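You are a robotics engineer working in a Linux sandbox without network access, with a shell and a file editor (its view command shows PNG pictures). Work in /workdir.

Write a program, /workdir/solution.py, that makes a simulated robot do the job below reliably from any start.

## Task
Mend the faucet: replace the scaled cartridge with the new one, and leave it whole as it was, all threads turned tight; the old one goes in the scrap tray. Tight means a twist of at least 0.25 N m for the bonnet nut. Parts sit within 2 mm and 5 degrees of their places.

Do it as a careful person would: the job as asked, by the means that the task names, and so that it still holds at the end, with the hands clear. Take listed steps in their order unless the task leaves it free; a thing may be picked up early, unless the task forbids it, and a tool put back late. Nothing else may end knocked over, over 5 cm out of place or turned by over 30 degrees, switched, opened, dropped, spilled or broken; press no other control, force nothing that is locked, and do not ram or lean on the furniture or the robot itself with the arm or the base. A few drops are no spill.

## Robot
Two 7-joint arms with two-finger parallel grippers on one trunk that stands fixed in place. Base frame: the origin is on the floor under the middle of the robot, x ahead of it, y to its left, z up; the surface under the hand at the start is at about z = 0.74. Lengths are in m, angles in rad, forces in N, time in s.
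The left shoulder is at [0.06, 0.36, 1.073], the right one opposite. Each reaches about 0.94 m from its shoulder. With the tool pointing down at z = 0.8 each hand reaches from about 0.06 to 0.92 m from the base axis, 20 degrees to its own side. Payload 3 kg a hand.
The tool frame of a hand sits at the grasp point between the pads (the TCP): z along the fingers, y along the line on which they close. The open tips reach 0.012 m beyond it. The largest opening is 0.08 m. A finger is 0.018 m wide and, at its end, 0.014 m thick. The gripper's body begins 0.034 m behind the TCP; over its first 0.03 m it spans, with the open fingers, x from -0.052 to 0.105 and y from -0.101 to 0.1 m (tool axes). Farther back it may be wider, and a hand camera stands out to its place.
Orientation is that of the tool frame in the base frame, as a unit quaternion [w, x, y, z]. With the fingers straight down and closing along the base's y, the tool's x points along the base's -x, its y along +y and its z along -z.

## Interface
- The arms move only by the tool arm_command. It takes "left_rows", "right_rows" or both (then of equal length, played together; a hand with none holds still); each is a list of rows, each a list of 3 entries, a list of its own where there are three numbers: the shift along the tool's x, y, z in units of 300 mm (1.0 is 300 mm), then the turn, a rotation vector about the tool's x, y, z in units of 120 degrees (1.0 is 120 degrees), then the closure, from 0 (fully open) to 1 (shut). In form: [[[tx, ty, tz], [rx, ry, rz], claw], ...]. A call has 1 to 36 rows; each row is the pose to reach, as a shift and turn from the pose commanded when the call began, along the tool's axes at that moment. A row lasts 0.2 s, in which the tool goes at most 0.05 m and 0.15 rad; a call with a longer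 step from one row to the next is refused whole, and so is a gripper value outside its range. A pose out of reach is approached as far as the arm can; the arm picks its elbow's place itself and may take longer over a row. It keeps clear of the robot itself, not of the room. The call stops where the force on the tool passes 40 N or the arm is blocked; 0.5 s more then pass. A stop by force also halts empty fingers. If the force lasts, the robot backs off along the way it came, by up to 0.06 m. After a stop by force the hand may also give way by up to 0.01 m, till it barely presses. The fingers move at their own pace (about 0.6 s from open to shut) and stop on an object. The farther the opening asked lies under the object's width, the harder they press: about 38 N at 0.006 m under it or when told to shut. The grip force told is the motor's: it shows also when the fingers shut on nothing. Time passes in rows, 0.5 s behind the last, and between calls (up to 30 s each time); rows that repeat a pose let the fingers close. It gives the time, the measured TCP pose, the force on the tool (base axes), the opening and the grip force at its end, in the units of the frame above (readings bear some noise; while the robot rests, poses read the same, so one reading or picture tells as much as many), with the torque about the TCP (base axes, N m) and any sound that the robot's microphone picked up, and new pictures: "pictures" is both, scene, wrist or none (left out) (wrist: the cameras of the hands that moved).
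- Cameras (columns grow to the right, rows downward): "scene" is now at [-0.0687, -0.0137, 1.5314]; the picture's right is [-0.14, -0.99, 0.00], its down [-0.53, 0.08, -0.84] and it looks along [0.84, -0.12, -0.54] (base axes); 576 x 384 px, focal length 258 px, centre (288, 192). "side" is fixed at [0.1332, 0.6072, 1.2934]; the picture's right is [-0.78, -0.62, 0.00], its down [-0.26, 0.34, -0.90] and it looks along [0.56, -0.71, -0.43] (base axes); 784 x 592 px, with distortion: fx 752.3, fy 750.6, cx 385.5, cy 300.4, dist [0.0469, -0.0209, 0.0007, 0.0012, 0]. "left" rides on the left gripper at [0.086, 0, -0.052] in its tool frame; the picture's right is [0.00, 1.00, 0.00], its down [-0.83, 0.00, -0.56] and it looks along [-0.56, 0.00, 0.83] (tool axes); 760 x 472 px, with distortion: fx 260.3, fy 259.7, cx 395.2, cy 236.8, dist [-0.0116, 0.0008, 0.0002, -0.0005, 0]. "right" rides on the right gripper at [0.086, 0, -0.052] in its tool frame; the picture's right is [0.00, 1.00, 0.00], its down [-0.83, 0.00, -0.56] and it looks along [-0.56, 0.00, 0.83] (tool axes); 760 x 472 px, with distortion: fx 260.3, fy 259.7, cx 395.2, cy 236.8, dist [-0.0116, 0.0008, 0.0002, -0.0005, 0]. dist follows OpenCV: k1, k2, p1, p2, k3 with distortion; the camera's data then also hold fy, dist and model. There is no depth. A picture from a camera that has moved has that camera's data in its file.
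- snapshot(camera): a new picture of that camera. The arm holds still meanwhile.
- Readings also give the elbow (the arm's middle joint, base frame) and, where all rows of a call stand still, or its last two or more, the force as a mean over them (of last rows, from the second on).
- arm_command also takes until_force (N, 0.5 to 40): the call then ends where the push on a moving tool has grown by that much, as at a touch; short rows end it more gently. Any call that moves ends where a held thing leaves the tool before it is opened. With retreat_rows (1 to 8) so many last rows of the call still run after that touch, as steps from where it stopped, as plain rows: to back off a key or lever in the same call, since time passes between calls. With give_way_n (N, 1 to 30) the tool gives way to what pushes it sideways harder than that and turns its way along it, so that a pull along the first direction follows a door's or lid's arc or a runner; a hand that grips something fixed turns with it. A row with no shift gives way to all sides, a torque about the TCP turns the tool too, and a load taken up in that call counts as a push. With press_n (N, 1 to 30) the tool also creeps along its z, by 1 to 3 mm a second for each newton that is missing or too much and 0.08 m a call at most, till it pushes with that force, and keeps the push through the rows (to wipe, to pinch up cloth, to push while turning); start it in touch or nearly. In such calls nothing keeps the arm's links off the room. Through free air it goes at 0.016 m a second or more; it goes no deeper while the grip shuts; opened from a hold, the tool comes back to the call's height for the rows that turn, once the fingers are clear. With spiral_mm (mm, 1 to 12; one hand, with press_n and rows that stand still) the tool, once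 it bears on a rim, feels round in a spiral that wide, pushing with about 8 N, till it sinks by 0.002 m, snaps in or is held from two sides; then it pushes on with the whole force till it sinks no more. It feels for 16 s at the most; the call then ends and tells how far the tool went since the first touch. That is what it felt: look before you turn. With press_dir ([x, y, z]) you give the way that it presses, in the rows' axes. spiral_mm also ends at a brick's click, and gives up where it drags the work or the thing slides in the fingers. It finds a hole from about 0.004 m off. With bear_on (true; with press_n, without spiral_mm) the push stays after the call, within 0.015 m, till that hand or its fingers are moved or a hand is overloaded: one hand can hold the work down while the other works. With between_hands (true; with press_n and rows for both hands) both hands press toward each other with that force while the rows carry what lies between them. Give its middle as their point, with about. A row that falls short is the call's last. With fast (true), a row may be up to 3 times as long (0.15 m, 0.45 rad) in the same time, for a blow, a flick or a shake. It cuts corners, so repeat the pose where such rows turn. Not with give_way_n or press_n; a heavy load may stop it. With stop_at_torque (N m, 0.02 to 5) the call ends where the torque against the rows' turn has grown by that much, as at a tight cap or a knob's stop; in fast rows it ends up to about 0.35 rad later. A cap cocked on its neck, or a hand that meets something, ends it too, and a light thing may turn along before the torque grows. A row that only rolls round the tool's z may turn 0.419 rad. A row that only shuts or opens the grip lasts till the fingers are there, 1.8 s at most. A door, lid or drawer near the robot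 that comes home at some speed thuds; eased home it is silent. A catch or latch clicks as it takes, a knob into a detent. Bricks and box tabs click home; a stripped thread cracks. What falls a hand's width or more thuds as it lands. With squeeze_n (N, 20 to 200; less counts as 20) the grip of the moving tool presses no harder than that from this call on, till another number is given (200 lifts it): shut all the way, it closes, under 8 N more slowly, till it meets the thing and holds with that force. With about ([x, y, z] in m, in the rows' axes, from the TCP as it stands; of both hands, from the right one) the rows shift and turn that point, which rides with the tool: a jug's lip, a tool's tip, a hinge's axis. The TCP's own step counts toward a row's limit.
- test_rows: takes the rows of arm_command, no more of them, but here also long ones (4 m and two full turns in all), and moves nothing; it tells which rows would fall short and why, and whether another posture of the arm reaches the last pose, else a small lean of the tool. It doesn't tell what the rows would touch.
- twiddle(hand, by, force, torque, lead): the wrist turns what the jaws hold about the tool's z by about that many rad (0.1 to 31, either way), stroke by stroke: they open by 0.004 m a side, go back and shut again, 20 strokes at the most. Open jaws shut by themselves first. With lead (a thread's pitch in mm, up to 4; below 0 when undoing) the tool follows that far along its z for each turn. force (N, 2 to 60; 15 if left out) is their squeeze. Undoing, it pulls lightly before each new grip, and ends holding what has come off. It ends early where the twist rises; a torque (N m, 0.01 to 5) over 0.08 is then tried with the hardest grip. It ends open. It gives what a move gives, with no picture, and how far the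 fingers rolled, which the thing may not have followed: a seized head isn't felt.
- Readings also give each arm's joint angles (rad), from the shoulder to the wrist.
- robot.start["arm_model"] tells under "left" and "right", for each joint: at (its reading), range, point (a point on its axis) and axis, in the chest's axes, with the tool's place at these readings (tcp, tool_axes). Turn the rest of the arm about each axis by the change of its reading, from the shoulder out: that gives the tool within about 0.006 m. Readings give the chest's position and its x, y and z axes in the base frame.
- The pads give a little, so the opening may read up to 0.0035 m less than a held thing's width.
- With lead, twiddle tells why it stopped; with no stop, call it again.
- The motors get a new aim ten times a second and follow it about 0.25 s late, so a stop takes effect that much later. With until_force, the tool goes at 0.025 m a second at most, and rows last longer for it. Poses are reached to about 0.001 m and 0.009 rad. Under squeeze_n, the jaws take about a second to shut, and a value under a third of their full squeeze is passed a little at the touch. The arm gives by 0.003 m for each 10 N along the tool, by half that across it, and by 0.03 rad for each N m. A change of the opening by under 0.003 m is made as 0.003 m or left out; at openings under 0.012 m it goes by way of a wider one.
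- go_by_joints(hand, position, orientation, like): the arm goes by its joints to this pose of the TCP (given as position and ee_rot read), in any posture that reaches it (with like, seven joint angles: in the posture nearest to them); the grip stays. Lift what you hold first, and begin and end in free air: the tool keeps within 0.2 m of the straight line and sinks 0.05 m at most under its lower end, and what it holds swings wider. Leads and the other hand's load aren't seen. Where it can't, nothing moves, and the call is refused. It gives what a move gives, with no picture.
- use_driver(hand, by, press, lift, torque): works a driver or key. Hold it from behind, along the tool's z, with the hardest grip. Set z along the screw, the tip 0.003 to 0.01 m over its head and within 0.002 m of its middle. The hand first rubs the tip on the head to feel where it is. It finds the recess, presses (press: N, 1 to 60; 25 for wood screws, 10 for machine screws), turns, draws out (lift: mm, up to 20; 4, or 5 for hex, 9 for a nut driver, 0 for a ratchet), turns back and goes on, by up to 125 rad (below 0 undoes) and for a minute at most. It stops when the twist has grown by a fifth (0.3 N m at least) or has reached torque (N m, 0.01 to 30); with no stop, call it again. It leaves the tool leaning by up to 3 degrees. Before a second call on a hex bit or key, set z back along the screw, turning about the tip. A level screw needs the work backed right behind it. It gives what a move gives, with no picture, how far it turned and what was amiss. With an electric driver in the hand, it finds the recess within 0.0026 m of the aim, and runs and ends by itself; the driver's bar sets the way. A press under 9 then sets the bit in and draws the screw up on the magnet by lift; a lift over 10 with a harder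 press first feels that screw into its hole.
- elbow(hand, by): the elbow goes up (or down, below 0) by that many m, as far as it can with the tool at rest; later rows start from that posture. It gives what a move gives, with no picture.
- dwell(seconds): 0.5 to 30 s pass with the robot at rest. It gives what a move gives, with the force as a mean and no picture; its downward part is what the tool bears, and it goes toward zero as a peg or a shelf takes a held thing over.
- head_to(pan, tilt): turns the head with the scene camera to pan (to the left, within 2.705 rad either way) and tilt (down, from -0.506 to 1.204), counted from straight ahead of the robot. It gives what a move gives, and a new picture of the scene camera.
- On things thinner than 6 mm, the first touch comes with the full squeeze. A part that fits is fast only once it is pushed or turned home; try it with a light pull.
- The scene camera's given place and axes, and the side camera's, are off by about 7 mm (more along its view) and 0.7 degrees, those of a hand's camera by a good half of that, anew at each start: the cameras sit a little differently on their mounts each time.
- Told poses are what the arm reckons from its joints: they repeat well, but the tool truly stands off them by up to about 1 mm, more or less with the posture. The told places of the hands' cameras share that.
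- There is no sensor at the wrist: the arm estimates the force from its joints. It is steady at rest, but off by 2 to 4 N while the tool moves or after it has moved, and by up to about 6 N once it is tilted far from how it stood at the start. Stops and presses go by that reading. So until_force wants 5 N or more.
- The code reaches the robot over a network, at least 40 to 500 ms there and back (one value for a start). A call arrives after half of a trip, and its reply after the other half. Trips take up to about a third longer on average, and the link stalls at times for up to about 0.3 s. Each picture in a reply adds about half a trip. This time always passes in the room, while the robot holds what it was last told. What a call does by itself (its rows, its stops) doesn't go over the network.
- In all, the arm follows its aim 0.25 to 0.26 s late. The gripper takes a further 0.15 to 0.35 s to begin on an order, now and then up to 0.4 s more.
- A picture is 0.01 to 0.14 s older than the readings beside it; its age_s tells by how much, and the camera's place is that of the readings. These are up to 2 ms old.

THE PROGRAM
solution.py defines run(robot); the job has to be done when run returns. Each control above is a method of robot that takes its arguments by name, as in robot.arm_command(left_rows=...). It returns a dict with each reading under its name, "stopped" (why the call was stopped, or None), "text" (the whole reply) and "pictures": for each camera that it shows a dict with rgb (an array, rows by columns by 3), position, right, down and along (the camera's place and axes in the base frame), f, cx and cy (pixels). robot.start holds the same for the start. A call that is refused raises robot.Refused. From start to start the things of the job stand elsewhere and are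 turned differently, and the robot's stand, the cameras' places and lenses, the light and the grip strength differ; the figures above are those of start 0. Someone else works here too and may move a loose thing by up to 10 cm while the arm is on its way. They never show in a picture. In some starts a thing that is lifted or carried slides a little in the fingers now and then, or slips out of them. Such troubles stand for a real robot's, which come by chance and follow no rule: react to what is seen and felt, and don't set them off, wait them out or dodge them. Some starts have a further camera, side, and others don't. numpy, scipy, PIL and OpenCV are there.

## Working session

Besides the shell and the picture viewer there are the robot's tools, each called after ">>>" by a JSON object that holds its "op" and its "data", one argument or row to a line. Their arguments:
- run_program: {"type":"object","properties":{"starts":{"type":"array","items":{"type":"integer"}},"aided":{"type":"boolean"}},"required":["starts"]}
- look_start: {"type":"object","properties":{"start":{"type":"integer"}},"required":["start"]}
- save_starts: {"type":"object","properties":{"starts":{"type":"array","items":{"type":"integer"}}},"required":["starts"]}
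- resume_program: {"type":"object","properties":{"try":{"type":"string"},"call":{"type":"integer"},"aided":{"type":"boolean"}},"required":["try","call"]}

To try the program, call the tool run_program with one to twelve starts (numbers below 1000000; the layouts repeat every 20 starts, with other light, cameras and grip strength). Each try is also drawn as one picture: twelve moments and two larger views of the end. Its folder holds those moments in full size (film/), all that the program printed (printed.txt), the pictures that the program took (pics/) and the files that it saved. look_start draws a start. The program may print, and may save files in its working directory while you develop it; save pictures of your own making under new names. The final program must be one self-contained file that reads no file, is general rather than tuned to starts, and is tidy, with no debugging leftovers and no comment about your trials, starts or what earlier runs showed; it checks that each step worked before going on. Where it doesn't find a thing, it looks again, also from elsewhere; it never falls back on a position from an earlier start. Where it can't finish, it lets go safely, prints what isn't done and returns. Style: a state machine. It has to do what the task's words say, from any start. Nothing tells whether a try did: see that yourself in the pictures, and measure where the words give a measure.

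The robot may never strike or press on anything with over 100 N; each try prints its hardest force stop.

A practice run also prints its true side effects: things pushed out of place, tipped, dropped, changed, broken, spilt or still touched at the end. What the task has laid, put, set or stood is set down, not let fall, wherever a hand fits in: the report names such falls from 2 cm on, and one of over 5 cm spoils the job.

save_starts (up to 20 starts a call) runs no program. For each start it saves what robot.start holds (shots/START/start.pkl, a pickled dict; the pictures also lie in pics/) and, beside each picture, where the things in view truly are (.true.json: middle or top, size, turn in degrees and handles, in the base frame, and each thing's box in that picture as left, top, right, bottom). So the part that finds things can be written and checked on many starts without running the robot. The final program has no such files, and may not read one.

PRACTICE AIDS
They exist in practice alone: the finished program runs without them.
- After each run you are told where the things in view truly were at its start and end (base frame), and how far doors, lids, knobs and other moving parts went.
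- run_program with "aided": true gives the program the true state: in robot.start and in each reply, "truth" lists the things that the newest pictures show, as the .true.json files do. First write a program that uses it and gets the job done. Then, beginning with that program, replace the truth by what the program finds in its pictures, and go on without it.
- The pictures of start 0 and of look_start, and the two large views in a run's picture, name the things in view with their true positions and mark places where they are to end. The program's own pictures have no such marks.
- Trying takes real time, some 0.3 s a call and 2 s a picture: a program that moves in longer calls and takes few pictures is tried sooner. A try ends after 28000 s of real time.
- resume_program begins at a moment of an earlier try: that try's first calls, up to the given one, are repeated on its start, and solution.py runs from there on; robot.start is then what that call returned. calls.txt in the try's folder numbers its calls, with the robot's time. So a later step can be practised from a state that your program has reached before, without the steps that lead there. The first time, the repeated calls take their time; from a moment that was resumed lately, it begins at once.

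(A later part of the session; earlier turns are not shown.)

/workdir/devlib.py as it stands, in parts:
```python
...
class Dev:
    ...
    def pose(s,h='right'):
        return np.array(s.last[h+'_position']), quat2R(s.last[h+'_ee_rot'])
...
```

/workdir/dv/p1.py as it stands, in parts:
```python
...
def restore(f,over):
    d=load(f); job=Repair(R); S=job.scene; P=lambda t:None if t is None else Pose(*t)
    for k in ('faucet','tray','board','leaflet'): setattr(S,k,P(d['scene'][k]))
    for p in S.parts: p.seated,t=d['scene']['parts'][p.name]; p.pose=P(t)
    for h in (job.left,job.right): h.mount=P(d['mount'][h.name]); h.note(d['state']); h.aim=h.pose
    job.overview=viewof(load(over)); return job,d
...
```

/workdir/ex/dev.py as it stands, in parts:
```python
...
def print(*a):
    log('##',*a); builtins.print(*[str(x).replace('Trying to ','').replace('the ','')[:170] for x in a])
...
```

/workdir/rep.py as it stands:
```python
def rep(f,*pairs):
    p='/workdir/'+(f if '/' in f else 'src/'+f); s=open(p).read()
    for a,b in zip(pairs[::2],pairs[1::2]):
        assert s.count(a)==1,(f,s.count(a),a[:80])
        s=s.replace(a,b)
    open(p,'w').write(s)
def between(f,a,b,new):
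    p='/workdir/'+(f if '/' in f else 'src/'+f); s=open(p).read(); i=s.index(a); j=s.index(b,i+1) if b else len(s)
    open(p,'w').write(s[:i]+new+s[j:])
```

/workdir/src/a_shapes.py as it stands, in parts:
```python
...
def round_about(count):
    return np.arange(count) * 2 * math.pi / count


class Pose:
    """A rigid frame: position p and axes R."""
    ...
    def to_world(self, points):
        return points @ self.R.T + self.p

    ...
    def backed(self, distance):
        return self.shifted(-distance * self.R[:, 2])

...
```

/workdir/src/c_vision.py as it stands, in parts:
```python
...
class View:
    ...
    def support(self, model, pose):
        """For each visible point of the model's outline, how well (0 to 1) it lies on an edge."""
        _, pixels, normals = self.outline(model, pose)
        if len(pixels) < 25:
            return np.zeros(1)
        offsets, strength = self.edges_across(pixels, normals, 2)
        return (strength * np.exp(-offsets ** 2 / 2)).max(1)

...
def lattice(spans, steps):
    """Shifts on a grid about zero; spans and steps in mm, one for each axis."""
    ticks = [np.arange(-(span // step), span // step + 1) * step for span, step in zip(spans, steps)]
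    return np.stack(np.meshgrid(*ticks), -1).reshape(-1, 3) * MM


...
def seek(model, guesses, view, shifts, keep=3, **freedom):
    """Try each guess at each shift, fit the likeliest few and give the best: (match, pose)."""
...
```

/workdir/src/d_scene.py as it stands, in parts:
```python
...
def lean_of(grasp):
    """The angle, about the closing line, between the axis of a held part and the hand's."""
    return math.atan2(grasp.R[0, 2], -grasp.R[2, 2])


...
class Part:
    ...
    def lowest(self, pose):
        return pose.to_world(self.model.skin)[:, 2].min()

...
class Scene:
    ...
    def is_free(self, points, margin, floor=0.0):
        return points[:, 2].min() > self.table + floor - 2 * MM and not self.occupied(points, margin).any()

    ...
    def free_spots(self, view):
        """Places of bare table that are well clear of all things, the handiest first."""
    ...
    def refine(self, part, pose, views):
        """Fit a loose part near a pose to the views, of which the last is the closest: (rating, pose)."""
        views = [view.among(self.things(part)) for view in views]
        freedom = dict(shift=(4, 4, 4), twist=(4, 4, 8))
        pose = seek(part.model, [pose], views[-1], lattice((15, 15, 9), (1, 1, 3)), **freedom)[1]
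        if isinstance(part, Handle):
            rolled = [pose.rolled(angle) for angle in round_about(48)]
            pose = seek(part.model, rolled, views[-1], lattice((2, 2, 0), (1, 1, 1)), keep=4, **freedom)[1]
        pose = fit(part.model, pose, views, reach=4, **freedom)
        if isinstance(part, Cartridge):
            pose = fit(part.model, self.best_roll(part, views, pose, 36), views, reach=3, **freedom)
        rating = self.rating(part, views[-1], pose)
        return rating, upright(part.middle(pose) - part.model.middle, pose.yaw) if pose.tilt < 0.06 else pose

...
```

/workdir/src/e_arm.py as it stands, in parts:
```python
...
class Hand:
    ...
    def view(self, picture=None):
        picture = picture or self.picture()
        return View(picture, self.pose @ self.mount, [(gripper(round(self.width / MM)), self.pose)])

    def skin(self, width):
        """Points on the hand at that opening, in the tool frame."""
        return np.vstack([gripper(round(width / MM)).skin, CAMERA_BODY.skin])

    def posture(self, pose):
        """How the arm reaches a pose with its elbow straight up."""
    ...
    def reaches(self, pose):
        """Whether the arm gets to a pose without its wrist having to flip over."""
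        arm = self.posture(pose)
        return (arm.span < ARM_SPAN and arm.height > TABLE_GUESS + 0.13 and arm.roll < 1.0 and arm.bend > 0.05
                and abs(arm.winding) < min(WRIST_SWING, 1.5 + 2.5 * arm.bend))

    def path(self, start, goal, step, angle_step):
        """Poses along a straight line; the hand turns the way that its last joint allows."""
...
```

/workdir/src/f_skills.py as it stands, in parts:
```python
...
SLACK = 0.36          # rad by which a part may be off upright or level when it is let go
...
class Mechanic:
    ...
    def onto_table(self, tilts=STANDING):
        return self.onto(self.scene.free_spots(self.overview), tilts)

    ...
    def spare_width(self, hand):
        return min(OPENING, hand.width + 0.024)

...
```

```bash
cd /workdir && cat dv/spy.py ex/dev.py ex/drop.py; cat chk.sh lg.sh; cat dv/p3.py dv/p1.py
```

```text
import builtins, pickle, time as _time
np.set_printoptions(precision=4, suppress=True, linewidth=200)
_LOG = open('log.txt', 'w')
def log(*a):
    builtins.print(*a, file=_LOG, flush=True)
class Spy:
    """dev only: logs calls and keeps pictures with the truth"""
    def __init__(s, robot):
        s._r = robot; s.start = robot.start; s.Refused = robot.Refused; s.n = 0; s.grip = 0; s.calls = 0; s.last = dict(robot.start); s.tag = ''; s.truth = {}; s.extra = lambda: {}
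        s.note(robot.start)
    def note(s, r):
        T = r.get('truth') or []
        s.now = {t['name']: t for t in T if 'centre' in t}; s.truth.update(s.now)
    def __getattr__(s, name):
        def f(**k):
            if s.calls > 1100 or _time.process_time() > 400: raise RuntimeError('DEV GUARD')
            r = getattr(s._r, name)(**k); s.calls += 1
            if name == 'snapshot':
                s.n += 1; s.note(r); pic = r['pictures'][k['camera']]
                pickle.dump(dict(pic={a: b for a, b in pic.items() if a != 'rgb'}, jpg=cv2.imencode('.png', pic['rgb'][:, :, ::-1])[1], state={a: b for a, b in s.last.items() if a not in ('pictures', 'text', 'truth', 'arm_model')}, truth=s.now, hand=k['camera'], **s.extra()), open(f'{s.n:03d}_{s.tag}.pkl', 'wb'))
                log(f'   c{s.calls} pic {s.n} {k["camera"]}', sorted(r) if s.n == 1 else '')
            elif 'right_position' in r:
                s.last = r; s.grip = max(s.grip, r['right_finger_force']); h = 'left' if 'left_rows' in k or k.get('hand') == 'left' else 'right'
                o = {a: b for a, b in k.items() if not a.endswith('_rows') and a != 'press_dir'}
                log(f'   c{s.calls} t{r["t"]:.0f} {h[0]} n{len(k.get(h + "_rows", []))} {o or ""} p{r[h + "_position"]} j567 {r[h + "_joint angles"][4:]} w {r[h + "_width"]} F{r[h + "_wrist_force"]} Tz {r[h + "_wrist_torque"][2]}', r.get('heard') or '', (r['stopped'] or '')[:75])
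            return r
        return f
def arm_drops(job, spy, chance, seed, parts=None, most=9):
    """dev only: emulate slip-outs by opening the fingers in mid-carry"""
    rng = np.random.default_rng(seed); real = spy._r; st = dict(part=None, left=None, n=0)
    class Dropper:
        start = real.start; Refused = real.Refused
        def __getattr__(s, name): return getattr(real, name)
        def arm_command(s, **k):
            key = 'left_rows' if 'left_rows' in k else 'right_rows'; hand = getattr(job, key[:-5]); rows = k[key]
            if hand.held is not st['part']:
                if hand.held or not (job.left.held or job.right.held):
                    st['part'] = hand.held; st['left'] = None
                    if hand.held and st['n'] < most and (parts is None or hand.held.name.split()[-1] in parts) and rng.random() < chance(hand.held): st['left'] = rng.uniform(0, 0.22)
            if hand.held and st['left'] is not None and 'press_n' not in k:
                way = np.linalg.norm(np.diff([[0, 0, 0]] + [r[0] for r in rows], axis=0), axis=1).cumsum() * 0.3
                if way[-1] > st['left']:
                    i = int(np.searchsorted(way, st['left'])); st['left'] = None; st['n'] += 1
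                    c = max(0, 1 - (hand.width + 0.014) / 0.08)
                    new = [[r[0], r[1], c if j >= i else r[2]] for j, r in enumerate(rows[:i + 4])]; new += [new[-1]] * (2 if len(new) < 34 else 0)
                    real.arm_command(**{key: new}); r = real.arm_command(**{key: [[[0, 0, 0], [0, 0, 0], 1.0]] * 2})
                    r['stopped'] = 'EMULATED: the held thing left the tool'; log('## EMULATED DROP', hand.held.name, r[key[:-5] + '_position']); return r
                st['left'] -= way[-1]
            return real.arm_command(**k)
    spy._r = Dropper()
def _truepose(t):
    c=np.array(t['centre']); a=math.radians(t['yaw']); n=t['name']; c[2]=t['foot_top_z'][0]
    if 'handle' in n: a+=math.pi; c-=0.026*heading(a)
    if 'old faucet' in n: a+=math.pi; c-=0.0495*heading(a)
    if 'cartridge' in n: a-=math.pi/2; c-=0.0013*heading(a)
    return upright(c,a)
_TN={'handle':'faucet handle'}
_f=lambda v,k=1000:'['+' '.join(f'{x*k:.1f}' for x in v)+']'
def _err(spy,name,pose,model=None):
    t=spy.now.get(_TN.get(name,name))
    if t is None or pose is None: return ''
    if t['tilt']>8 and model: return f'ERR mid {_f(pose.to_world(model.middle)-t["centre"])} tilt {math.degrees(pose.tilt):.0f} true {t["tilt"]}'
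    P=_truepose(t); return f'ERR {_f(pose.p-P.p)} yaw {math.degrees(wrap(pose.yaw-P.yaw)):.1f} tilt {math.degrees(pose.tilt):.1f} true {t["tilt"]}'
def _hook(cls,name,after=None,before=None):
    f=getattr(cls,name)
    def g(*a,**k):
        if before: before(*a,**k)
        t0=_time.process_time(); r=f(*a,**k)
        if after: after(r,_time.process_time()-t0,*a,**k)
        return r
    setattr(cls,name,g)
def print(*a):
    log('##',*a); builtins.print(*[str(x).replace('Trying to ','').replace('the ','')[:170] for x in a])
def dev_run(robot,setup=None):
    spy=Spy(robot); job=Repair(spy); S=job.scene
    P=lambda p:None if p is None else f'{_f(p.p)} yaw {math.degrees(p.yaw):.0f} tilt {math.degrees(p.tilt):.0f}'
    H=lambda p:None if p is None else f'{_f(p.p)} yaw {math.degrees(hand_yaw(p)):.0f} tilt {math.degrees(hand_tilt(p)):.0f}'
    pk=lambda p:None if p is None else (p.p,p.R)
    spy.extra=lambda:dict(mount={h.name:pk(h.mount) for h in (job.left,job.right)},told={h.name:pk(mean_pose(h.told_mounts)) if h.told_mounts else None for h in (job.left,job.right)},held={h.name:h.held and (h.held.name,pk(h.grasp)) for h in (job.left,job.right)},scene=dict({k:pk(getattr(S,k)) for k in ('faucet','tray','board','leaflet')},parts={p.name:(p.seated,pk(p.pose)) for p in S.parts}))
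    for st,f in list(job.actions.items()):
        def g(st=st,f=f):
            log('==',st.name,'t',spy.last['t']); spy.tag=st.name.lower(); return f()
        job.actions[st]=g
    last={}
    _hook(View,'match',lambda r,t,*a:last.update(m=max(r,last.get('m',0))))
    clear=lambda *a,**k:last.clear()
    _hook(Scene,'track_faucet',lambda r,t,s,v:log('  faucet',r,f'm {last.get("m",0):.2f}',P(s.faucet),_err(spy,'old faucet',s.faucet)),clear)
    _hook(Scene,'find_faucet',lambda r,t,s,v:log('  FIND faucet',r,P(s.faucet),_err(spy,'old faucet',s.faucet),f'{t:.1f}s'))
    _hook(Scene,'survey',lambda r,t,s,v:log('  survey tray',P(s.tray),'board',P(s.board),'leaflet',P(s.leaflet)))
    _hook(Scene,'shows_tray',lambda r,t,s,v:log('  shows_tray',r))
    _hook(Scene,'refine',lambda r,t,s,part,*a:log('  refine',part.name,f'r {r[0]:.2f}',P(r[1]),_err(spy,part.name,r[1],part.model)))
    _hook(Scene,'track_held',lambda r,t,s,part,v,tool,g:log('  held',part.name,f'm {last.get("m",0):.2f}',r and f'{_f(r.p)} lean {math.degrees(lean_of(r)):.1f} shift {_f(r.p-g.p)} rot {math.degrees(np.linalg.norm(turn_vector(r.R@g.R.T))):.0f}',r and _err(spy,part.name,tool@r,part.model)),clear)
    _hook(Scene,'candidates',lambda r,t,s,part,*a:log('  candidates',part.name,[P(p) for p in r[:4]],f'{t:.1f}s'))
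    depth=[0]
    _hook(Mechanic,'plan',before=lambda *a,**k:depth.append(0),after=lambda r,t,s,h,part,pl,**k:(depth.pop() or len(depth)>1) or log('  plan',h.name,part.name,r and (H(r[0].tool),round(r[1],3)),f'{t:.1f}s'))
    _hook(Scene,'identify',lambda r,t,s,part,g,v:log('  examine',part.name,P(r),r and _err(spy,part.name,r,part.model),f'{t:.1f}s'))
    _hook(Mechanic,'calibrate',lambda r,t,s,h:log('  mount',h.name,_f(h.mount.p),len(h.told_mounts)))
    _hook(Mechanic,'gap',lambda r,t,s,h:log(f'  gap {r*1000:.1f}'))
    _hook(Hand,'unwind',before=lambda h:abs(h.joints[4])>h.posture(h.pose).roll+0.7 and log('## unwind',h.joints))
    _hook(Mechanic,'wrench',lambda r,t,s,h,n:log(f'  wrench {r:.2f} grip',spy.grip))
    _hook(Mechanic,'shove',lambda r,t,s,p:log(f'## shove {p.name} {r} {t:.0f}s'))
    if setup: setup(job,spy)
    try: job.run()
    except Exception:
        import traceback; log(traceback.format_exc()); builtins.print(traceback.format_exc()[-700:])
    builtins.print(f'[t {spy.last["t"]:.0f} calls {spy.calls} pics {spy.n} cpu {_time.process_time():.0f}]')
def run(robot): dev_run(robot)
def run(robot):
    def setup(job, spy):
        seed = int(1e6 * robot.start['pictures']['right']['rgb'].mean()) % 2**31
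        arm_drops(job, spy, lambda p: 0.35, seed, most=3)
    dev_run(robot, setup)
#!/bin/bash
# chk.sh NNN : short digest of the logs of a run
for d in /workdir/runs/$1_start*; do echo "--- $(basename $d)"; grep -E "^##|wrench|Traceback|Error|thud|crack" $d/log.txt | cut -c1-170; 
awk '/^==/{printf "%s@%d ", substr($2,1,9), $4}' $d/log.txt; echo; grep -E "  gap" $d/log.txt | awk '{printf "%s ", $2}'; echo; done
#!/bin/bash
# lg.sh run 'from-regex' nlines [all] : condensed log; plain moves left out unless 4th arg
f=runs/$1/log.txt
awk "/$2/{f=1} f" $f | { [ -n "$4" ] && cat || grep -vE "^   c[0-9]+ t[0-9]+ . n[0-9]+ (\{'until_force': 12\})? p.*Tz [-0-9.]+ +$"; } | grep -vE "^  survey|plan .* None" | sed -E "s/np.float64//; s/ F\[[^]]*\] Tz [-0-9.]+//; s/stopped in row/ST/; s/\((right|left) hand\)//; s/bonnet |trim |scaled //" | awk '/^   c[0-9]+ pic/{p=$3; next} {if(p!=""){printf "#%s",p; p=""} print}' | cut -c1-150 | head -$3
# planner coverage over random landing places
import sys; sys.path.insert(0,'/workdir')
from dv.p1 import *
def simulate(job,part,hand,place,verbose=False):
    S=job.scene; out=[]
    for _ in range(8):
        if job.plan(hand,part,place): return out
        standing=job.onto_table(); lying=job.on_the_way(LYING,standing); got=None
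        for n,pl in zip('SLU',(standing,lying,job.on_the_way(UPTURNED,lying))):
            for h in (job.right,job.left):
                r=job.plan(h,part,pl)
                if r: got=h; break
            if got: break
        if not got:
            P=part.pose; moves=[]; job.travel=lambda *a,**k:None
            for h in (job.right,job.left): h.creep=lambda p:moves.append(p)
            if not job.shove(part): return out+['FAIL']
            w=unit(moves[1].p-moves[0].p); part.pose=P.shifted(SHOVE*w); out.append('P')
            if verbose: print('    shove',H(moves[0]),w)
            continue
        T=r[0].tool; g=part.squared(T.inverse()@part.pose); part.pose=None; e=job.destination(got,part,g,pl,r[1],T); p=part.settled(e@g)
        if verbose: print('   ',n,got.name,H(T),np.array(got.posture(T)),'->',H(e),np.array(got.posture(e)))
        if n=='S': p=upright(part.footing(p)*[1,1,0]+S.table*UP,p.yaw)
        part.pose=p; out.append(n+got.name[0])
    return out+['LOOP']
if __name__=='__main__':
    pn,lean,N=sys.argv[1],eval(sys.argv[2]),int(sys.argv[3]); rng=np.random.default_rng(1); cnt=collections.Counter(); tt=[]
    runs=[r for r in sorted(glob.glob('runs/030_start*'))]
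    for i in range(N):
        run=runs[i%len(runs)]; f=glob.glob(f'{run}/005_*')[0]; job,d=restore(sorted(glob.glob(f'{run}/*_pull_dome.pkl'))[0],f); S=job.scene; part=getattr(S,pn)
        for p in {'handle':[],'dome':[],'nut':[S.dome],'old':[S.dome,S.nut],'new':[S.dome,S.nut]}[pn]:
            p.seated=False; p.pose=None; p.pose=upright(S.free_spots(job.overview)[0])
        part.seated=False; part.pose=None
        for _ in range(200):
            c=S.faucet.p+[-0.05,0,0]+rng.normal(0,[0.11,0.13,0]); p=Pose(R=turn(rng.uniform(0,7)*UP)@turn(lean[0]*Y)@turn(lean[1]*X)); p=p.shifted(c-part.footing(p))
            if c[0]>0.33 and c[0]<S.leaflet.p[0]-0.02 and not S.occupied(p.to_world(part.model.skin),0.001).any() and not S.occupied(c[None]+0.003*UP,0).any(): break
        part.pose=p; hand,place=(job.left,job.into_tray()) if pn=='old' else (job.right,job.onto_faucet())
        t=time.time(); r=simulate(job,part,hand,place,len(sys.argv)>4); tt.append(time.time()-t); cnt[' '.join(r)]+=1
        if r[-1:] in (['FAIL'],['LOOP']): print(run[9:],r,'at',c[:2],'rel',(c-S.faucet.p)[:2],'axis',round(math.degrees(bearing(p.R[:,2]))),'x',round(math.degrees(p.yaw)),f'{tt[-1]:.0f}s')
    print(pn,lean,dict(cnt),f'mean {np.mean(tt):.1f}s max {max(tt):.0f}s')
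# offline planner check from a saved state
import sys; sys.path.insert(0,'/workdir')
from dv.lib import *
for f in sorted(glob.glob('/workdir/src/[e-g]_*.py')): exec(compile(open(f).read(),f,'exec'))
class R: start=pickle.load(open('/workdir/shots/0/start.pkl','rb')); Refused=KeyError
def restore(f,over):
    d=load(f); job=Repair(R); S=job.scene; P=lambda t:None if t is None else Pose(*t)
    for k in ('faucet','tray','board','leaflet'): setattr(S,k,P(d['scene'][k]))
    for p in S.parts: p.seated,t=d['scene']['parts'][p.name]; p.pose=P(t)
    for h in (job.left,job.right): h.mount=P(d['mount'][h.name]); h.note(d['state']); h.aim=h.pose
    job.overview=viewof(load(over)); return job,d
def viewof(d):
    h=d['hand']; T=told_pose(d['pic'])@Pose(*d['told'][h]).inverse()
    return View(d['pic'],T@Pose(*d['mount'][h]),[(gripper(round(d['state'][h+'_width']/MM)),T)])
H=lambda p:f'{p.p*1000} yaw {math.degrees(hand_yaw(p)):.0f} tilt {math.degrees(hand_tilt(p)):.0f}'
def simulate(job,part,place,hands=None):
    S=job.scene
    for _ in range(4):
        t=time.time(); r=job.plan(job.right,part,place)
        if r: print('  final',H(r[0]),np.array(job.right.posture(r[0])),f'{time.time()-t:.1f}s'); return True
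        for mk in (lambda:job.onto_table(0),lambda:job.ready_to_stand(part)):
            pl=mk(); got=None
            for h in (job.right,job.left):
                r=job.plan(h,part,pl)
                if r: got=h; break
            if got: break
        if not got: print('  FAIL',f'{time.time()-t:.1f}s'); return False
        g=part.squared(r[0].inverse()@part.pose); part.pose=None; e=job.destination(got,part,g,pl,r[1]); part.pose=e@g
        print('  ',got.name,H(r[0]),np.array(got.posture(r[0])),'->',H(e),np.array(got.posture(e)),f'{time.time()-t:.1f}s')
if __name__=='__main__':
    for run,k in (('027_start3',43),('027_start18',40)):
        job,d=restore(glob.glob(f'runs/{run}/{k:03d}_*')[0],glob.glob(f'runs/{run}/005_*')[0]); print(run); simulate(job,job.scene.new,job.onto_faucet)
```

```bash
cd /workdir && grep -n "Trying\|DROP\|drop" runs/040_start85/log.txt | head -40; ./lg.sh 040_start85 'DROP' 70
```

```text
47:## EMULATED DROP handle [0.5812, -0.0503, 0.9206]
50:## Trying to pull the handle off: the right hand lost its hold
473:## Trying to press the handle on: the handle can't be brought to its place
528:## Trying to press the handle on: the handle can't be brought to its place
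579:## Trying to press the handle on: the handle can't be brought to its place
630:## Trying to press the handle on: the handle can't be brought to its place
680:## Trying to press the handle on: the handle can't be brought to its place
731:## Trying to press the handle on: the handle can't be brought to its place
782:## Trying to press the handle on: the handle can't be brought to its place
832:## Trying to press the handle on: the handle can't be brought to its place
## EMULATED DROP handle [0.5812, -0.0503, 0.9206]
   c28 t61 r n5  p[0.5812, -0.0503, 0.9206] j567 [-0.305, 0.81, -0.838] w 0.0  EMULATED: the held thing left the tool
## Trying to pull the handle off: the right hand lost its hold
== RECOVER t 62.3
   c34 t75 r n0 {'seconds': 6} p[0.5812, -0.0506, 0.9703] j567 [-0.23, 0.901, -0.887] w 0.0797  
== PULL_HANDLE t 75.0
#12  faucet True m 0.61 [729.1 -50.9 740.5] yaw 91 tilt 0 ERR [-2.9 -1.4 0.5] yaw 0.7 tilt 0.0 true 0
  candidates handle ['[625.6 -129.6 763.8] yaw -85 tilt 88', '[725.1 -54.7 873.9] yaw 100 tilt 2', '[906.7 558.3 745.0] yaw -91 tilt 15'] 5.9s
#14  refine handle r 0.53 [630.2 -128.4 759.0] yaw 93 tilt 90 ERR mid [-3.2 25.1 2.9] tilt 90 true 90
  refine handle r 0.52 [630.2 -128.2 759.0] yaw 91 tilt 90 ERR mid [-3.2 25.2 3.0] tilt 90 true 90
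  refine handle r 0.31 [650.3 -115.4 740.8] yaw 84 tilt 6 ERR mid [1.1 39.1 0.3] tilt 6 true 90
  refine handle r 0.34 [656.2 -121.8 753.2] yaw -59 tilt 87 ERR mid [-6.2 23.1 -2.0] tilt 87 true 90
  refine handle r 0.52 [630.5 -128.3 758.3] yaw -87 tilt 90 ERR mid [-2.9 25.4 2.4] tilt 90 true 90
  refine handle r 0.51 [630.3 -128.1 758.8] yaw 92 tilt 90 ERR mid [-3.1 25.4 2.7] tilt 90 true 90
  refine handle r 0.36 [648.9 -118.4 749.5] yaw -10 tilt 166 ERR mid [3.4 33.6 -21.6] tilt 166 true 90
  examine handle [630.5 -128.3 758.3] yaw -87 tilt 90 ERR mid [-2.9 25.4 2.4] tilt 90 true 90 7.6s
== PULL_DOME t 91.7
  plan right dome ('[729.1 -50.9 861.0] yaw 31 tilt 0', (0.079)) 0.2s
#15  faucet True m 0.69 [731.8 -49.0 739.6] yaw 90 tilt 0 ERR [-0.2 0.5 -0.4] yaw 0.1 tilt 0.0 true 0
  plan right dome ('[731.8 -49.0 860.1] yaw 30 tilt 0', (0.079)) 0.2s
#16  faucet True m 0.66 [731.6 -48.7 740.0] yaw 90 tilt 0 ERR [-0.4 0.8 0.0] yaw 0.3 tilt 0.0 true 0
   c51 t116 r n13  p[0.732, -0.0487, 0.8723] j567 [-0.431, 1.023, 0.119] w 0.0543 pop 
#17  held dome m 0.77 [0.2 -0.0 29.1] lean -0.1 shift [-0.0 -0.0 0.0] rot 0 ERR [0.1 0.5 0.5] yaw -179.8 tilt 0.1 true 0
#18  held dome m 0.79 [0.2 -0.0 29.2] lean -0.3 shift [-0.1 0.0 0.1] rot 0 ERR [-0.3 0.7 -0.6] yaw -179.7 tilt 0.2 true 0
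   c60 t131 r n13 {'until_force': 6} p[0.5799, -0.0098, 0.769] j567 [-0.546, 0.623, 0.415] w 0.0543  ST 11 : the force on the tool changed by as much 
#19  held dome m 0.76 [0.2 -0.0 29.1] lean -0.1 shift [0.1 -0.0 -0.1] rot 0 ERR [-0.4 0.1 -0.1] yaw -178.7 tilt 0.1 true 0
#20  refine dome r 0.66 [578.8 -10.9 739.6] yaw 90 tilt 0 ERR [-0.2 0.1 -0.4] yaw -178.7 tilt 0.0 true 0
== UNSCREW_NUT t 137.1
  plan right nut ('[731.6 -48.7 860.5] yaw 30 tilt 0', (0.072)) 0.2s
#21  faucet True m 0.70 [731.5 -49.0 739.5] yaw 90 tilt 0 ERR [-0.5 0.5 -0.5] yaw 0.0 tilt 0.0 true 0
  plan right nut ('[731.5 -49.0 860.0] yaw 30 tilt 0', (0.072)) 0.2s
#22  faucet True m 0.67 [731.9 -48.7 739.7] yaw 90 tilt 0 ERR [-0.1 0.8 -0.3] yaw 0.2 tilt 0.0 true 0
   c76 t153 r n8 {'press_n': 5} p[0.7321, -0.0486, 0.8605] j567 [-0.581, 1.045, -0.88] w 0.0484  
   c77 t156 r n8 {'press_n': 5} p[0.7316, -0.0488, 0.8606] j567 [-0.712, 1.094, -1.892] w 0.0484  
   c78 t158 r n8 {'press_n': 5} p[0.7316, -0.0492, 0.8608] j567 [-0.829, 1.145, -2.92] w 0.0484  
#23  refine nut r 0.70 [730.6 -48.3 836.7] yaw 90 tilt 0 ERR [-1.4 0.7 -0.3] yaw -3.7 tilt 0.0 true 0
   c87 t174 r n12 {'press_n': 5} p[0.7314, -0.0493, 0.8612] j567 [-0.316, 0.974, 0.209] w 0.047  
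   c88 t177 r n12 {'press_n': 5} p[0.7322, -0.0497, 0.8619] j567 [-0.55, 1.038, -1.353] w 0.047  
   c89 t180 r n12 {'press_n': 5} p[0.7324, -0.0488, 0.8619] j567 [-0.763, 1.107, -2.934] w 0.047  
#24  refine nut r 0.73 [730.9 -48.7 837.9] yaw 90 tilt 0 ERR [-1.1 0.3 -0.1] yaw 71.3 tilt 0.0 true 0
   c98 t196 r n12 {'press_n': 5} p[0.7309, -0.0494, 0.8631] j567 [-0.227, 0.979, 0.164] w 0.0484  
   c99 t199 r n12 {'press_n': 5} p[0.7325, -0.0502, 0.8634] j567 [-0.476, 1.025, -1.382] w 0.0484  
   c100 t202 r n12 {'press_n': 5} p[0.7328, -0.0486, 0.864] j567 [-0.702, 1.089, -2.955] w 0.0484  
#25  refine nut r 0.67 [730.8 -48.6 839.0] yaw 90 tilt 0 ERR [-1.2 0.4 0.0] yaw 145.4 tilt 0.0 true 0
   c109 t217 r n12 {'press_n': 5} p[0.7315, -0.0494, 0.8637] j567 [-0.187, 0.962, 0.147] w 0.0473  
   c110 t221 r n12 {'press_n': 5} p[0.7322, -0.0495, 0.8641] j567 [-0.442, 1.014, -1.403] w 0.0473  
   c111 t224 r n12 {'press_n': 5} p[0.7321, -0.0487, 0.8645] j567 [-0.672, 1.079, -2.971] w 0.0472  
#26  refine nut r 0.77 [730.9 -48.7 840.3] yaw 90 tilt 0 ERR [-1.1 0.3 0.3] yaw -139.7 tilt 0.0 true 0
   c120 t239 r n12 {'press_n': 5} p[0.7317, -0.0491, 0.8649] j567 [-0.136, 0.963, 0.113] w 0.0483  
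   c121 t242 r n12 {'press_n': 5} p[0.7322, -0.0494, 0.8652] j567 [-0.394, 1.007, -1.426] w 0.0483  
   c122 t246 r n12 {'press_n': 5} p[0.7322, -0.0487, 0.8657] j567 [-0.635, 1.072, -2.988] w 0.0483  
#27  refine nut r 0.72 [731.0 -48.8 841.8] yaw 90 tilt 0 ERR [-1.0 0.2 0.8] yaw -66.6 tilt 0.0 true 0
   c131 t260 r n12 {'press_n': 5} p[0.7313, -0.0492, 0.8663] j567 [-0.108, 0.962, 0.105] w 0.0476  
   c132 t264 r n12 {'press_n': 5} p[0.7303, -0.0492, 0.8773] j567 [-0.36, 1.012, -1.44] w 0.0476  
#28  held nut m 0.80 [-0.4 -0.0 24.5] lean -0.7 shift [-0.4 0.0 0.4] rot 1 ERR [-0.9 0.8 0.1] yaw -65.8 tilt 0.9 true 0
#29  held nut m 0.80 [-0.4 -0.0 24.6] lean -0.8 shift [0.0 0.0 0.0] rot 0 ERR [-0.1 0.8 0.2] yaw -65.2 tilt 0.1 true 1
   c141 t280 r n13 {'until_force': 6} p[0.5223, -0.1093, 0.7643] j567 [-0.466, 0.389, -1.276] w 0.0476  ST 11 : the force on the tool changed by as mu
#30  held nut m 0.76 [-0.1 0.0 24.5] lean -1.7 shift [0.3 0.0 -0.1] rot 1 ERR [-0.3 1.5 -0.2] yaw -65.5 tilt 0.7 true 0
#31  refine nut r 0.79 [531.5 -102.2 739.7] yaw -76 tilt 0 ERR [-0.5 0.8 -0.3] yaw -65.5 tilt 0.0 true 0
== SCRAP_OLD t 287.1
#32  shows_tray True
  plan left cartridge ('[731.9 -48.7 887.4] yaw 0 tilt 9', (0.033)) 0.1s
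#33  faucet True m 0.71 [732.4 -49.2 738.7] yaw 90 tilt 0 ERR [0.4 0.3 -1.3] yaw 0.1 tilt 0.0 true 0
  plan left cartridge ('[732.4 -49.2 886.4] yaw 0 tilt 9', (0.033)) 0.1s
#34  faucet True m 0.70 [731.9 -49.1 739.2] yaw 90 tilt 0 ERR [-0.1 0.4 -0.8] yaw 0.1 tilt 0.0 true 0
#35  held cartridge m 0.74 [9.3 0.0 61.5] lean -8.5 shift [-0.2 -0.0 -0.3] rot 0 ERR [0.1 -0.5 -0.0] yaw -0.1 tilt 0.3 true 0
#36  held cartridge m 0.76 [9.5 0.0 61.3] lean -8.5 shift [0.2 0.0 -0.2] rot 0 ERR [0.8 -0.2 -0.3] yaw -0.0 tilt 0.2 true 1
  shows_tray True
   c171 t335 l n13 {'until_force': 6} p[0.7958, 0.292, 0.806] j567 [-0.127, 0.634, 0.171] w 0.0083  ST 11 : the force on the tool changed by as much a
#37  held cartridge m 0.73 [9.7 -0.0 61.1] lean -8.6 shift [0.2 -0.0 -0.2] rot 0 ERR [-0.3 0.2 0.2] yaw -0.1 tilt 0.3 true 0
```

```bash
cd /workdir && sed -n 400,535p runs/040_start85/log.txt | grep -v "^   c[0-9]* pic" | sed -E "s/np.float64//; s/ F\[[^]]*\] Tz [-0-9.]+//" | grep -vE "^   c" | cut -c1-190; ls runs/040_start85 | sed -n 50,90p | tr '\n' ' '
```

```text
  wrench 0.81 grip 36.5
  faucet True m 0.72 [731.3 -48.1 738.7] yaw 90 tilt 0 ERR [-0.7 1.4 -1.3] yaw -0.2 tilt 0.0 true 0
  refine bonnet nut r 0.81 [731.3 -49.3 835.7] yaw -75 tilt 0 ERR [-0.7 -0.3 -0.3] yaw -52.3 tilt 0.0 true 0
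== PRESS_DOME t 555.4
  plan right trim dome ('[578.8 -10.9 768.1] yaw 30 tilt 0', (0.079)) 0.1s
  refine trim dome r 0.65 [578.3 -10.8 739.7] yaw 90 tilt 0 ERR [-0.7 0.2 -0.3] yaw -178.7 tilt 0.0 true 0
  plan right trim dome ('[578.3 -10.8 768.2] yaw 30 tilt 0', (0.079)) 0.1s
  refine trim dome r 0.78 [578.2 -10.7 739.9] yaw 90 tilt 0 ERR [-0.8 0.3 -0.1] yaw -178.6 tilt 0.0 true 0
  held trim dome m 0.81 [0.3 0.0 29.1] lean -0.1 shift [-0.6 -0.0 0.1] rot 0 ERR [0.1 0.7 0.2] yaw -178.6 tilt 0.4 true 0
  held trim dome m 0.72 [-0.2 -0.0 33.5] lean 0.2 shift [-0.4 -0.0 4.4] rot 0 ERR [-0.2 1.0 -0.1] yaw -176.3 tilt 0.1 true 0
  faucet True m 0.69 [731.4 -49.0 739.1] yaw 90 tilt 0 ERR [-0.6 0.5 -0.9] yaw 0.0 tilt 0.0 true 0
  held trim dome m 0.72 [-0.3 -0.0 33.6] lean 0.0 shift [-0.1 0.0 0.1] rot 0 ERR [0.0 1.0 -0.6] yaw -176.3 tilt 0.2 true 0
  faucet True m 0.71 [732.0 -49.2 738.5] yaw 90 tilt 0 ERR [-0.0 0.3 -1.5] yaw 0.2 tilt 0.0 true 0
  gap 37.9
  held trim dome m 0.57 [0.2 -0.0 33.4] lean -0.3 shift [0.4 0.0 -0.1] rot 0 ERR [-0.4 1.0 0.3] yaw -176.7 tilt 0.5 true 0
  faucet True m 0.64 [731.1 -48.4 739.1] yaw 90 tilt 0 ERR [-0.9 1.1 -0.9] yaw -0.0 tilt 0.0 true 0
  gap 2.2
  faucet True m 0.70 [731.0 -48.7 739.0] yaw 90 tilt 0 ERR [-1.0 0.8 -1.0] yaw -0.1 tilt 0.0 true 0
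  refine trim dome r 0.62 [732.1 -48.8 830.6] yaw 90 tilt 0 ERR [0.1 0.2 -1.4] yaw -176.7 tilt 0.0 true 0
== PRESS_HANDLE t 604.0
  plan right handle None 0.1s
  plan right handle ('[631.5 -128.2 759.5] yaw -177 tilt 9', (0.066)) 0.1s
  refine handle r 0.72 [629.9 -127.0 759.5] yaw -85 tilt 90 ERR mid [-3.5 27.3 3.6] tilt 90 true 90
  plan right handle ('[630.9 -126.9 760.7] yaw -175 tilt 9', (0.066)) 0.1s
  refine handle r 0.66 [630.7 -127.0 760.5] yaw -84 tilt 90 ERR mid [-2.8 27.4 4.5] tilt 90 true 90
  held handle m 0.45 [-0.7 -0.0 1.9] lean 81.9 shift [0.2 -0.0 0.2] rot 1 ERR mid [-2.7 27.1 3.6] tilt 91 true 90
## Trying to press the handle on: the handle can't be brought to its place
== RECOVER t 629.4
  held handle m 0.42 [-0.5 -0.0 1.9] lean 81.6 shift [0.2 0.0 0.0] rot 0 ERR mid [12.6 -22.4 3.8] tilt 90 true 90
== PRESS_HANDLE t 660.6
  faucet True m 0.65 [729.8 -50.0 739.0] yaw 91 tilt 0 ERR [-2.2 -0.5 -1.0] yaw 0.6 tilt 0.0 true 0
  survey tray [790.0 287.9 739.0] yaw 61 tilt 0 board [753.3 -302.1 738.9] yaw 94 tilt 0 leaflet [915.7 -274.7 739.0] yaw 0 tilt 0
  candidates handle ['[590.5 -43.0 762.3] yaw 118 tilt 90', '[716.0 -58.2 869.4] yaw -120 tilt 27'] 8.4s
  refine handle r 0.55 [593.8 -41.0 757.7] yaw 119 tilt 88 ERR mid [12.1 -22.5 2.3] tilt 88 true 90
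  refine handle r 0.55 [593.7 -41.0 757.7] yaw 119 tilt 88 ERR mid [12.0 -22.5 2.3] tilt 88 true 90
  refine handle r 0.39 [589.6 -41.5 752.8] yaw 133 tilt 172 ERR mid [21.5 -13.3 -18.6] tilt 172 true 90
  refine handle r 0.56 [593.7 -40.9 757.8] yaw 119 tilt 88 ERR mid [12.0 -22.5 2.3] tilt 88 true 90
  refine handle r 0.54 [593.7 -41.0 757.6] yaw 119 tilt 88 ERR mid [12.0 -22.5 2.2] tilt 88 true 90
  refine handle r 0.40 [589.8 -41.2 752.3] yaw 133 tilt 171 ERR mid [22.0 -12.9 -19.1] tilt 171 true 90
  refine handle r 0.41 [572.1 -61.4 767.9] yaw 141 tilt 99 ERR mid [14.2 -23.8 9.6] tilt 99 true 90
  examine handle [593.7 -41.0 757.6] yaw 119 tilt 88 ERR mid [12.0 -22.5 2.2] tilt 88 true 90 10.8s
  plan right handle None 0.1s
  plan right handle ('[592.9 -41.5 758.8] yaw 29 tilt 9', (0.066)) 0.1s
  refine handle r 0.67 [594.0 -40.8 759.4] yaw 119 tilt 90 ERR mid [12.4 -22.4 3.3] tilt 90 true 90
  plan right handle ('[593.2 -41.2 762.1] yaw 29 tilt 26', (0.066)) 0.1s
  refine handle r 0.64 [594.0 -40.7 759.9] yaw 119 tilt 90 ERR mid [12.3 -22.4 3.8] tilt 90 true 90
  plan right handle ('[593.1 -41.2 762.6] yaw 29 tilt 26', (0.066)) 0.1s
  refine handle r 0.50 [593.5 -40.6 760.3] yaw 120 tilt 90 ERR mid [12.0 -22.5 4.3] tilt 90 true 90
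  held handle m 0.70 [-0.8 0.0 3.0] lean 64.3 shift [-1.1 0.0 0.2] rot 1 ERR mid [13.5 -21.9 4.1] tilt 90 true 90
## Trying to press the handle on: the handle can't be brought to its place
== RECOVER t 708.1
  held handle m 0.67 [-0.8 0.0 3.2] lean 64.1 shift [-0.1 -0.0 0.2] rot 0 ERR mid [13.6 -21.3 4.5] tilt 90 true 89
050_screw_nut.pkl 051_screw_nut.pkl 052_screw_nut.pkl 053_screw_nut.pkl 054_screw_nut.pkl 055_screw_nut.pkl 056_screw_nut.pkl 057_screw_nut.pkl 058_screw_nut.pkl 059_press_dome.pkl 060_press_dome.pkl 061_press_dome.pkl 062_press_dome.pkl 063_press_dome.pkl 064_press_dome.pkl 065_press_dome.pkl 066_press_handle.pkl 067_press_handle.pkl 068_press_handle.pkl 069_recover.pkl 070_press_handle.pkl 071_press_handle.pkl 072_press_handle.pkl 073_press_handle.pkl 074_press_handle.pkl 075_press_handle.pkl 076_press_handle.pkl 077_recover.pkl 078_press_handle.pkl 079_press_handle.pkl 080_press_handle.pkl 081_press_handle.pkl 082_press_handle.pkl 083_press_handle.pkl 084_press_handle.pkl 085_recover.pkl 086_press_handle.pkl 087_press_handle.pkl 088_press_handle.pkl 089_press_handle.pkl 090_press_handle.pkl 
```

```bash
cd /workdir && cat > dv/q1.py <<'EOF'
import sys; sys.path.insert(0,'/workdir')
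from dv.p1 import *
run='runs/040_start85'
job,d=restore(glob.glob(f'{run}/068_*')[0],glob.glob(f'{run}/005_*')[0]); S=job.scene
print(d['held'])
h=job.right; h.held=S.handle; h.grasp=Pose(*d['held']['right'][1]); 
print([ (p.name,p.seated,None if p.pose is None else p.pose.p) for p in S.parts])
pl=job.onto_table(); print(S.free_spots(job.overview))
tools=pl.tools(S.handle,h.grasp,SLACK); print(len(tools), h.width, lean_of(h.grasp), h.grasp.R)
for t in tools[:24]:
    print(H(t),h.reaches(t),np.array(h.posture(t)),[S.is_free(p.to_world(h.skin(job.spare_width(h))),0.002) for p in (t,t.backed(.025))], t.to_world(h.skin(job.spare_width(h)))[:,2].min(), S.table)
EOF
OMP_NUM_THREADS=1 python dv/q1.py
```

```text
{'left': None, 'right': ('handle', (array([-0., -0.,  0.]), array([[ 0.14,  0.05,  0.99],
       [ 0.34, -0.94,  0.  ],
       [ 0.93,  0.33, -0.15]])))}
[('scaled cartridge', False, array([0.8 , 0.29, 0.74])), ('new cartridge', True, array([ 0.73, -0.05,  0.82])), ('bonnet nut', True, array([ 0.73, -0.05,  0.83])), ('trim dome', True, array([ 0.73, -0.05,  0.83])), ('handle', False, None)]
[array([ 0.58, -0.05,  0.74]), array([ 0.54, -0.09,  0.74]), array([ 0.54, -0.01,  0.74]), array([ 0.5 , -0.05,  0.74]), array([0.58, 0.03, 0.74]), array([ 0.5 , -0.13,  0.74]), array([0.5 , 0.03, 0.74]), array([ 0.46, -0.09,  0.74])]
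0 0.0414 1.4162047303568261 [[ 0.14  0.05  0.99]
 [ 0.34 -0.94  0.  ]
 [ 0.93  0.33 -0.15]]
```

```bash
cd /workdir && python - <<'EOF'
from rep import *
rep('src/d_scene.py','''            rolled = [pose.rolled(angle) for angle in round_about(48)]
            pose = seek(part.model, rolled, views[-1], lattice((2, 2, 0), (1, 1, 1)), keep=4, **freedom)[1]
''','''            rolled = [pose.rolled(angle) for angle in round_about(48)]
            rolled = [other for other in rolled if part.lowest(other) > min(part.lowest(pose), self.table) - 0.006]
            other = seek(part.model, rolled, views[-1], lattice((2, 2, 0), (1, 1, 1)), keep=4, **freedom)[1]
            pose = max(pose, other, key=lambda one: sum((view.support(part.model, one) - 0.3).sum() for view in views))
''')
EOF
grep -n "^##" runs/040_start89/log.txt | cut -c1-150; grep -vE "^   c" runs/040_start89/log.txt | awk '/EMULATED DROP trim/{f=1} f' | sed -E "s/np.float64//" | grep -v survey | cut -c1-200 | head -60
```

```text
82:## EMULATED DROP trim dome [0.5765, -0.0243, 0.9255]
85:## Trying to pull the trim dome off: the right hand lost its hold
132:## unwind [-1.77, -0.74, 2.243, 1.866, 0.731, 0.904, 0.162]
278:## Trying to pull the trim dome off: the trim dome is not to be found
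325:## unwind [-1.84, -0.737, 2.264, 1.829, 0.705, 0.922, 0.18]
470:## Trying to pull the trim dome off: the trim dome is not to be found
519:## unwind [-1.758, -0.717, 2.224, 1.876, 0.716, 0.916, 0.173]
713:## EMULATED DROP bonnet nut [0.607, -0.0186, 0.9139]
716:## Trying to unscrew the bonnet nut: the right hand lost its hold
884:## Trying to screw the bonnet nut tight: the right arm met something
## EMULATED DROP trim dome [0.5765, -0.0243, 0.9255]
## Trying to pull the trim dome off: the right hand lost its hold
== RECOVER t 106.8
== PULL_DOME t 119.5
  faucet True m 0.68 [731.2 1.8 739.8] yaw 90 tilt 0 ERR [-0.8 1.3 -0.2] yaw 0.3 tilt 0.0 true 0
  candidates trim dome ['[766.0 -151.4 768.5] yaw 83 tilt 82', '[725.6 108.8 785.0] yaw 15 tilt 138', '[728.3 0.7 828.5] yaw 93 tilt 14', '[600.4 -27.1 780.5] yaw 180 tilt 174'] 9.6s
  refine trim dome r 0.29 [751.9 -148.7 761.9] yaw 84 tilt 77 ERR mid [151.1 -103.6 -4.8] tilt 77 true 119
  refine trim dome r 0.27 [752.4 -67.3 778.6] yaw 93 tilt 95 ERR mid [150.2 -60.9 5.8] tilt 95 true 119
  refine trim dome r 0.18 [737.1 -96.9 781.1] yaw -2 tilt 34 ERR mid [145.0 -71.5 26.5] tilt 34 true 119
  refine trim dome r 0.33 [741.5 -119.8 802.9] yaw 88 tilt 138 ERR mid [137.5 -107.0 17.3] tilt 138 true 119
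  refine trim dome r 0.32 [794.1 -138.2 788.3] yaw -10 tilt 93 ERR mid [171.6 -109.4 16.2] tilt 93 true 119
  refine trim dome r 0.31 [738.0 -115.9 749.6] yaw -59 tilt 26 ERR mid [139.8 -97.2 -3.7] tilt 26 true 119
  examine trim dome None None 3.7s
  refine trim dome r 0.20 [729.8 123.4 778.0] yaw 15 tilt 138 ERR mid [114.1 145.8 -7.6] tilt 138 true 119
  refine trim dome r 0.14 [700.7 71.4 774.7] yaw -92 tilt 95 ERR mid [98.2 117.0 2.0] tilt 95 true 119
  refine trim dome r 0.17 [726.4 87.6 802.5] yaw -21 tilt 142 ERR mid [112.4 119.0 16.0] tilt 142 true 119
  refine trim dome r 0.15 [675.6 103.0 774.2] yaw 13 tilt 31 ERR mid [82.5 130.9 20.1] tilt 31 true 119
  refine trim dome r 0.32 [727.3 161.9 770.6] yaw 73 tilt 143 ERR mid [120.6 176.6 -16.1] tilt 143 true 119
  examine trim dome None None 3.8s
  faucet True m 0.62 [732.6 2.3 739.8] yaw 91 tilt 0 ERR [0.6 1.8 -0.2] yaw 0.7 tilt 0.0 true 0
  candidates trim dome ['[603.6 -24.9 781.7] yaw -180 tilt 173', '[1003.6 -55.5 775.5] yaw -92 tilt 100', '[590.2 -179.6 783.0] yaw -28 tilt 134', '[623.3 -127.2 785.6] yaw 146 tilt 144'] 5.3s
## unwind [-1.77, -0.74, 2.243, 1.866, 0.731, 0.904, 0.162]
  refine trim dome r 0.31 [600.6 -35.0 782.4] yaw -179 tilt 167 ERR mid [-4.4 -5.0 -7.8] tilt 167 true 119
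  refine trim dome r 0.43 [607.3 -25.2 759.8] yaw -133 tilt 24 ERR mid [-0.8 -5.6 6.7] tilt 24 true 119
  refine trim dome r 0.33 [635.8 -26.2 763.6] yaw -140 tilt 86 ERR mid [18.7 -13.9 -6.1] tilt 86 true 119
  refine trim dome r 0.35 [614.9 -11.5 778.4] yaw 62 tilt 147 ERR mid [7.1 5.0 -9.1] tilt 147 true 119
  refine trim dome r 0.38 [602.4 -34.6 756.2] yaw 75 tilt 29 ERR mid [2.0 0.6 2.5] tilt 29 true 119
  refine trim dome r 0.39 [601.7 -31.1 758.8] yaw -0 tilt 5 ERR mid [-2.0 -6.9 7.4] tilt 5 true 119
  refine trim dome r 0.37 [591.7 -44.7 772.5] yaw 52 tilt 88 ERR mid [0.8 -3.2 2.2] tilt 88 true 119
  examine trim dome None None 4.0s
  faucet True m 0.74 [731.0 2.1 739.8] yaw 90 tilt 0 ERR [-1.0 1.6 -0.2] yaw 0.1 tilt 0.0 true 0
  candidates trim dome ['[611.9 -40.7 785.8] yaw -179 tilt 145', '[832.8 284.8 786.2] yaw 19 tilt 138'] 2.2s
  refine trim dome r 0.29 [609.8 -34.3 775.4] yaw 178 tilt 140 ERR mid [19.5 -9.1 -10.6] tilt 140 true 119
  refine trim dome r 0.31 [622.5 -46.3 761.1] yaw -32 tilt 92 ERR mid [3.8 -8.4 -10.5] tilt 92 true 119
  refine trim dome r 0.39 [611.4 -20.1 750.5] yaw -159 tilt 30 ERR mid [0.0 0.8 -3.4] tilt 30 true 119
  refine trim dome r 0.31 [611.5 -17.7 768.8] yaw 180 tilt 177 ERR mid [7.7 7.6 -21.8] tilt 177 true 119
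  refine trim dome r 0.39 [601.8 -42.9 793.9] yaw -87 tilt 144 ERR mid [-2.2 -5.4 6.9] tilt 144 true 119
  refine trim dome r 0.43 [600.9 -31.1 764.4] yaw -1 tilt 15 ERR mid [-1.0 -10.0 12.5] tilt 15 true 119
  refine trim dome r 0.34 [600.7 -40.5 763.7] yaw 63 tilt 32 ERR mid [1.4 -4.9 9.4] tilt 32 true 119
  examine trim dome None None 3.8s
  refine trim dome r 0.07 [827.6 296.9 784.9] yaw 16 tilt 141 ERR mid [212.9 319.1 -1.4] tilt 141 true 119
  refine trim dome r 0.29 [830.7 302.7 782.3] yaw 14 tilt 83 ERR mid [246.7 333.4 13.8] tilt 83 true 119
  examine trim dome None None 3.3s
  faucet True m 0.62 [731.6 3.7 739.8] yaw 90 tilt 0 ERR [-0.4 3.2 -0.2] yaw 0.2 tilt 0.0 true 0
  candidates trim dome ['[607.2 -15.0 785.3] yaw -5 tilt 147', '[736.2 -5.7 830.6] yaw 79 tilt 26', '[499.2 -30.3 768.6] yaw 164 tilt 84', '[483.2 206.6 770.0] yaw -162 tilt 89'] 3.4s
  refine trim dome r 0.22 [613.9 -27.1 773.7] yaw -14 tilt 147 ERR mid [1.4 4.1 -13.7] tilt 147 true 119
  refine trim dome r 0.41 [614.1 -24.7 748.4] yaw -164 tilt 32 ERR mid [0.6 1.6 -5.9] tilt 32 true 119
  refine trim dome r 0.29 [637.1 -27.7 761.2] yaw -136 tilt 82 ERR mid [19.8 -15.0 -7.1] tilt 82 true 119
  refine trim dome r 0.35 [601.2 -26.8 745.1] yaw 3 tilt 11 ERR mid [-2.0 -4.5 -6.5] tilt 11 true 119
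  refine trim dome r 0.41 [613.3 -11.8 766.4] yaw 55 tilt 91 ERR mid [0.1 -2.7 -4.9] tilt 91 true 119
  refine trim dome r 0.39 [602.9 -30.9 754.0] yaw 80 tilt 25 ERR mid [3.3 2.6 0.8] tilt 25 true 119
  refine trim dome r 0.34 [600.4 -36.0 786.9] yaw -96 tilt 148 ERR mid [-0.5 0.3 -0.8] tilt 148 true 119
  examine trim dome None None 3.7s
  faucet True m 0.76 [731.0 2.3 739.8] yaw 90 tilt 0 
  candidates trim dome ['[604.6 -34.7 756.0] yaw 102 tilt 33', '[336.7 32.0 766.6] yaw -179 tilt 78', '[281.1 -188.3 771.7] yaw -175 tilt 95', '[337.1 130.5 766.5] yaw 179 tilt 77'] 3.5s
  refine trim dome r 0.39 [603.2 -38.2 760.1] yaw 95 tilt 33 ERR mid [1.4 -1.4 5.6] tilt 33 true 119
  refine trim dome r 0.36 [614.2 -14.6 768.4] yaw -118 tilt 89 ERR mid [-0.7 -4.3 -2.3] tilt 89 true 119
  refine trim dome r 0.38 [616.1 -9.6 778.2] yaw 61 tilt 142 ERR mid [7.6 5.5 -8.2] tilt 142 true 119
  refine trim dome r 0.33 [608.3 -32.2 773.4] yaw -171 tilt 28 ERR mid [-4.0 -6.4 19.8] tilt 28 true 119
  refine trim dome r 0.39 [600.0 -39.2 788.0] yaw -93 tilt 142 ERR mid [-1.6 -1.0 1.5] tilt 142 true 119
```

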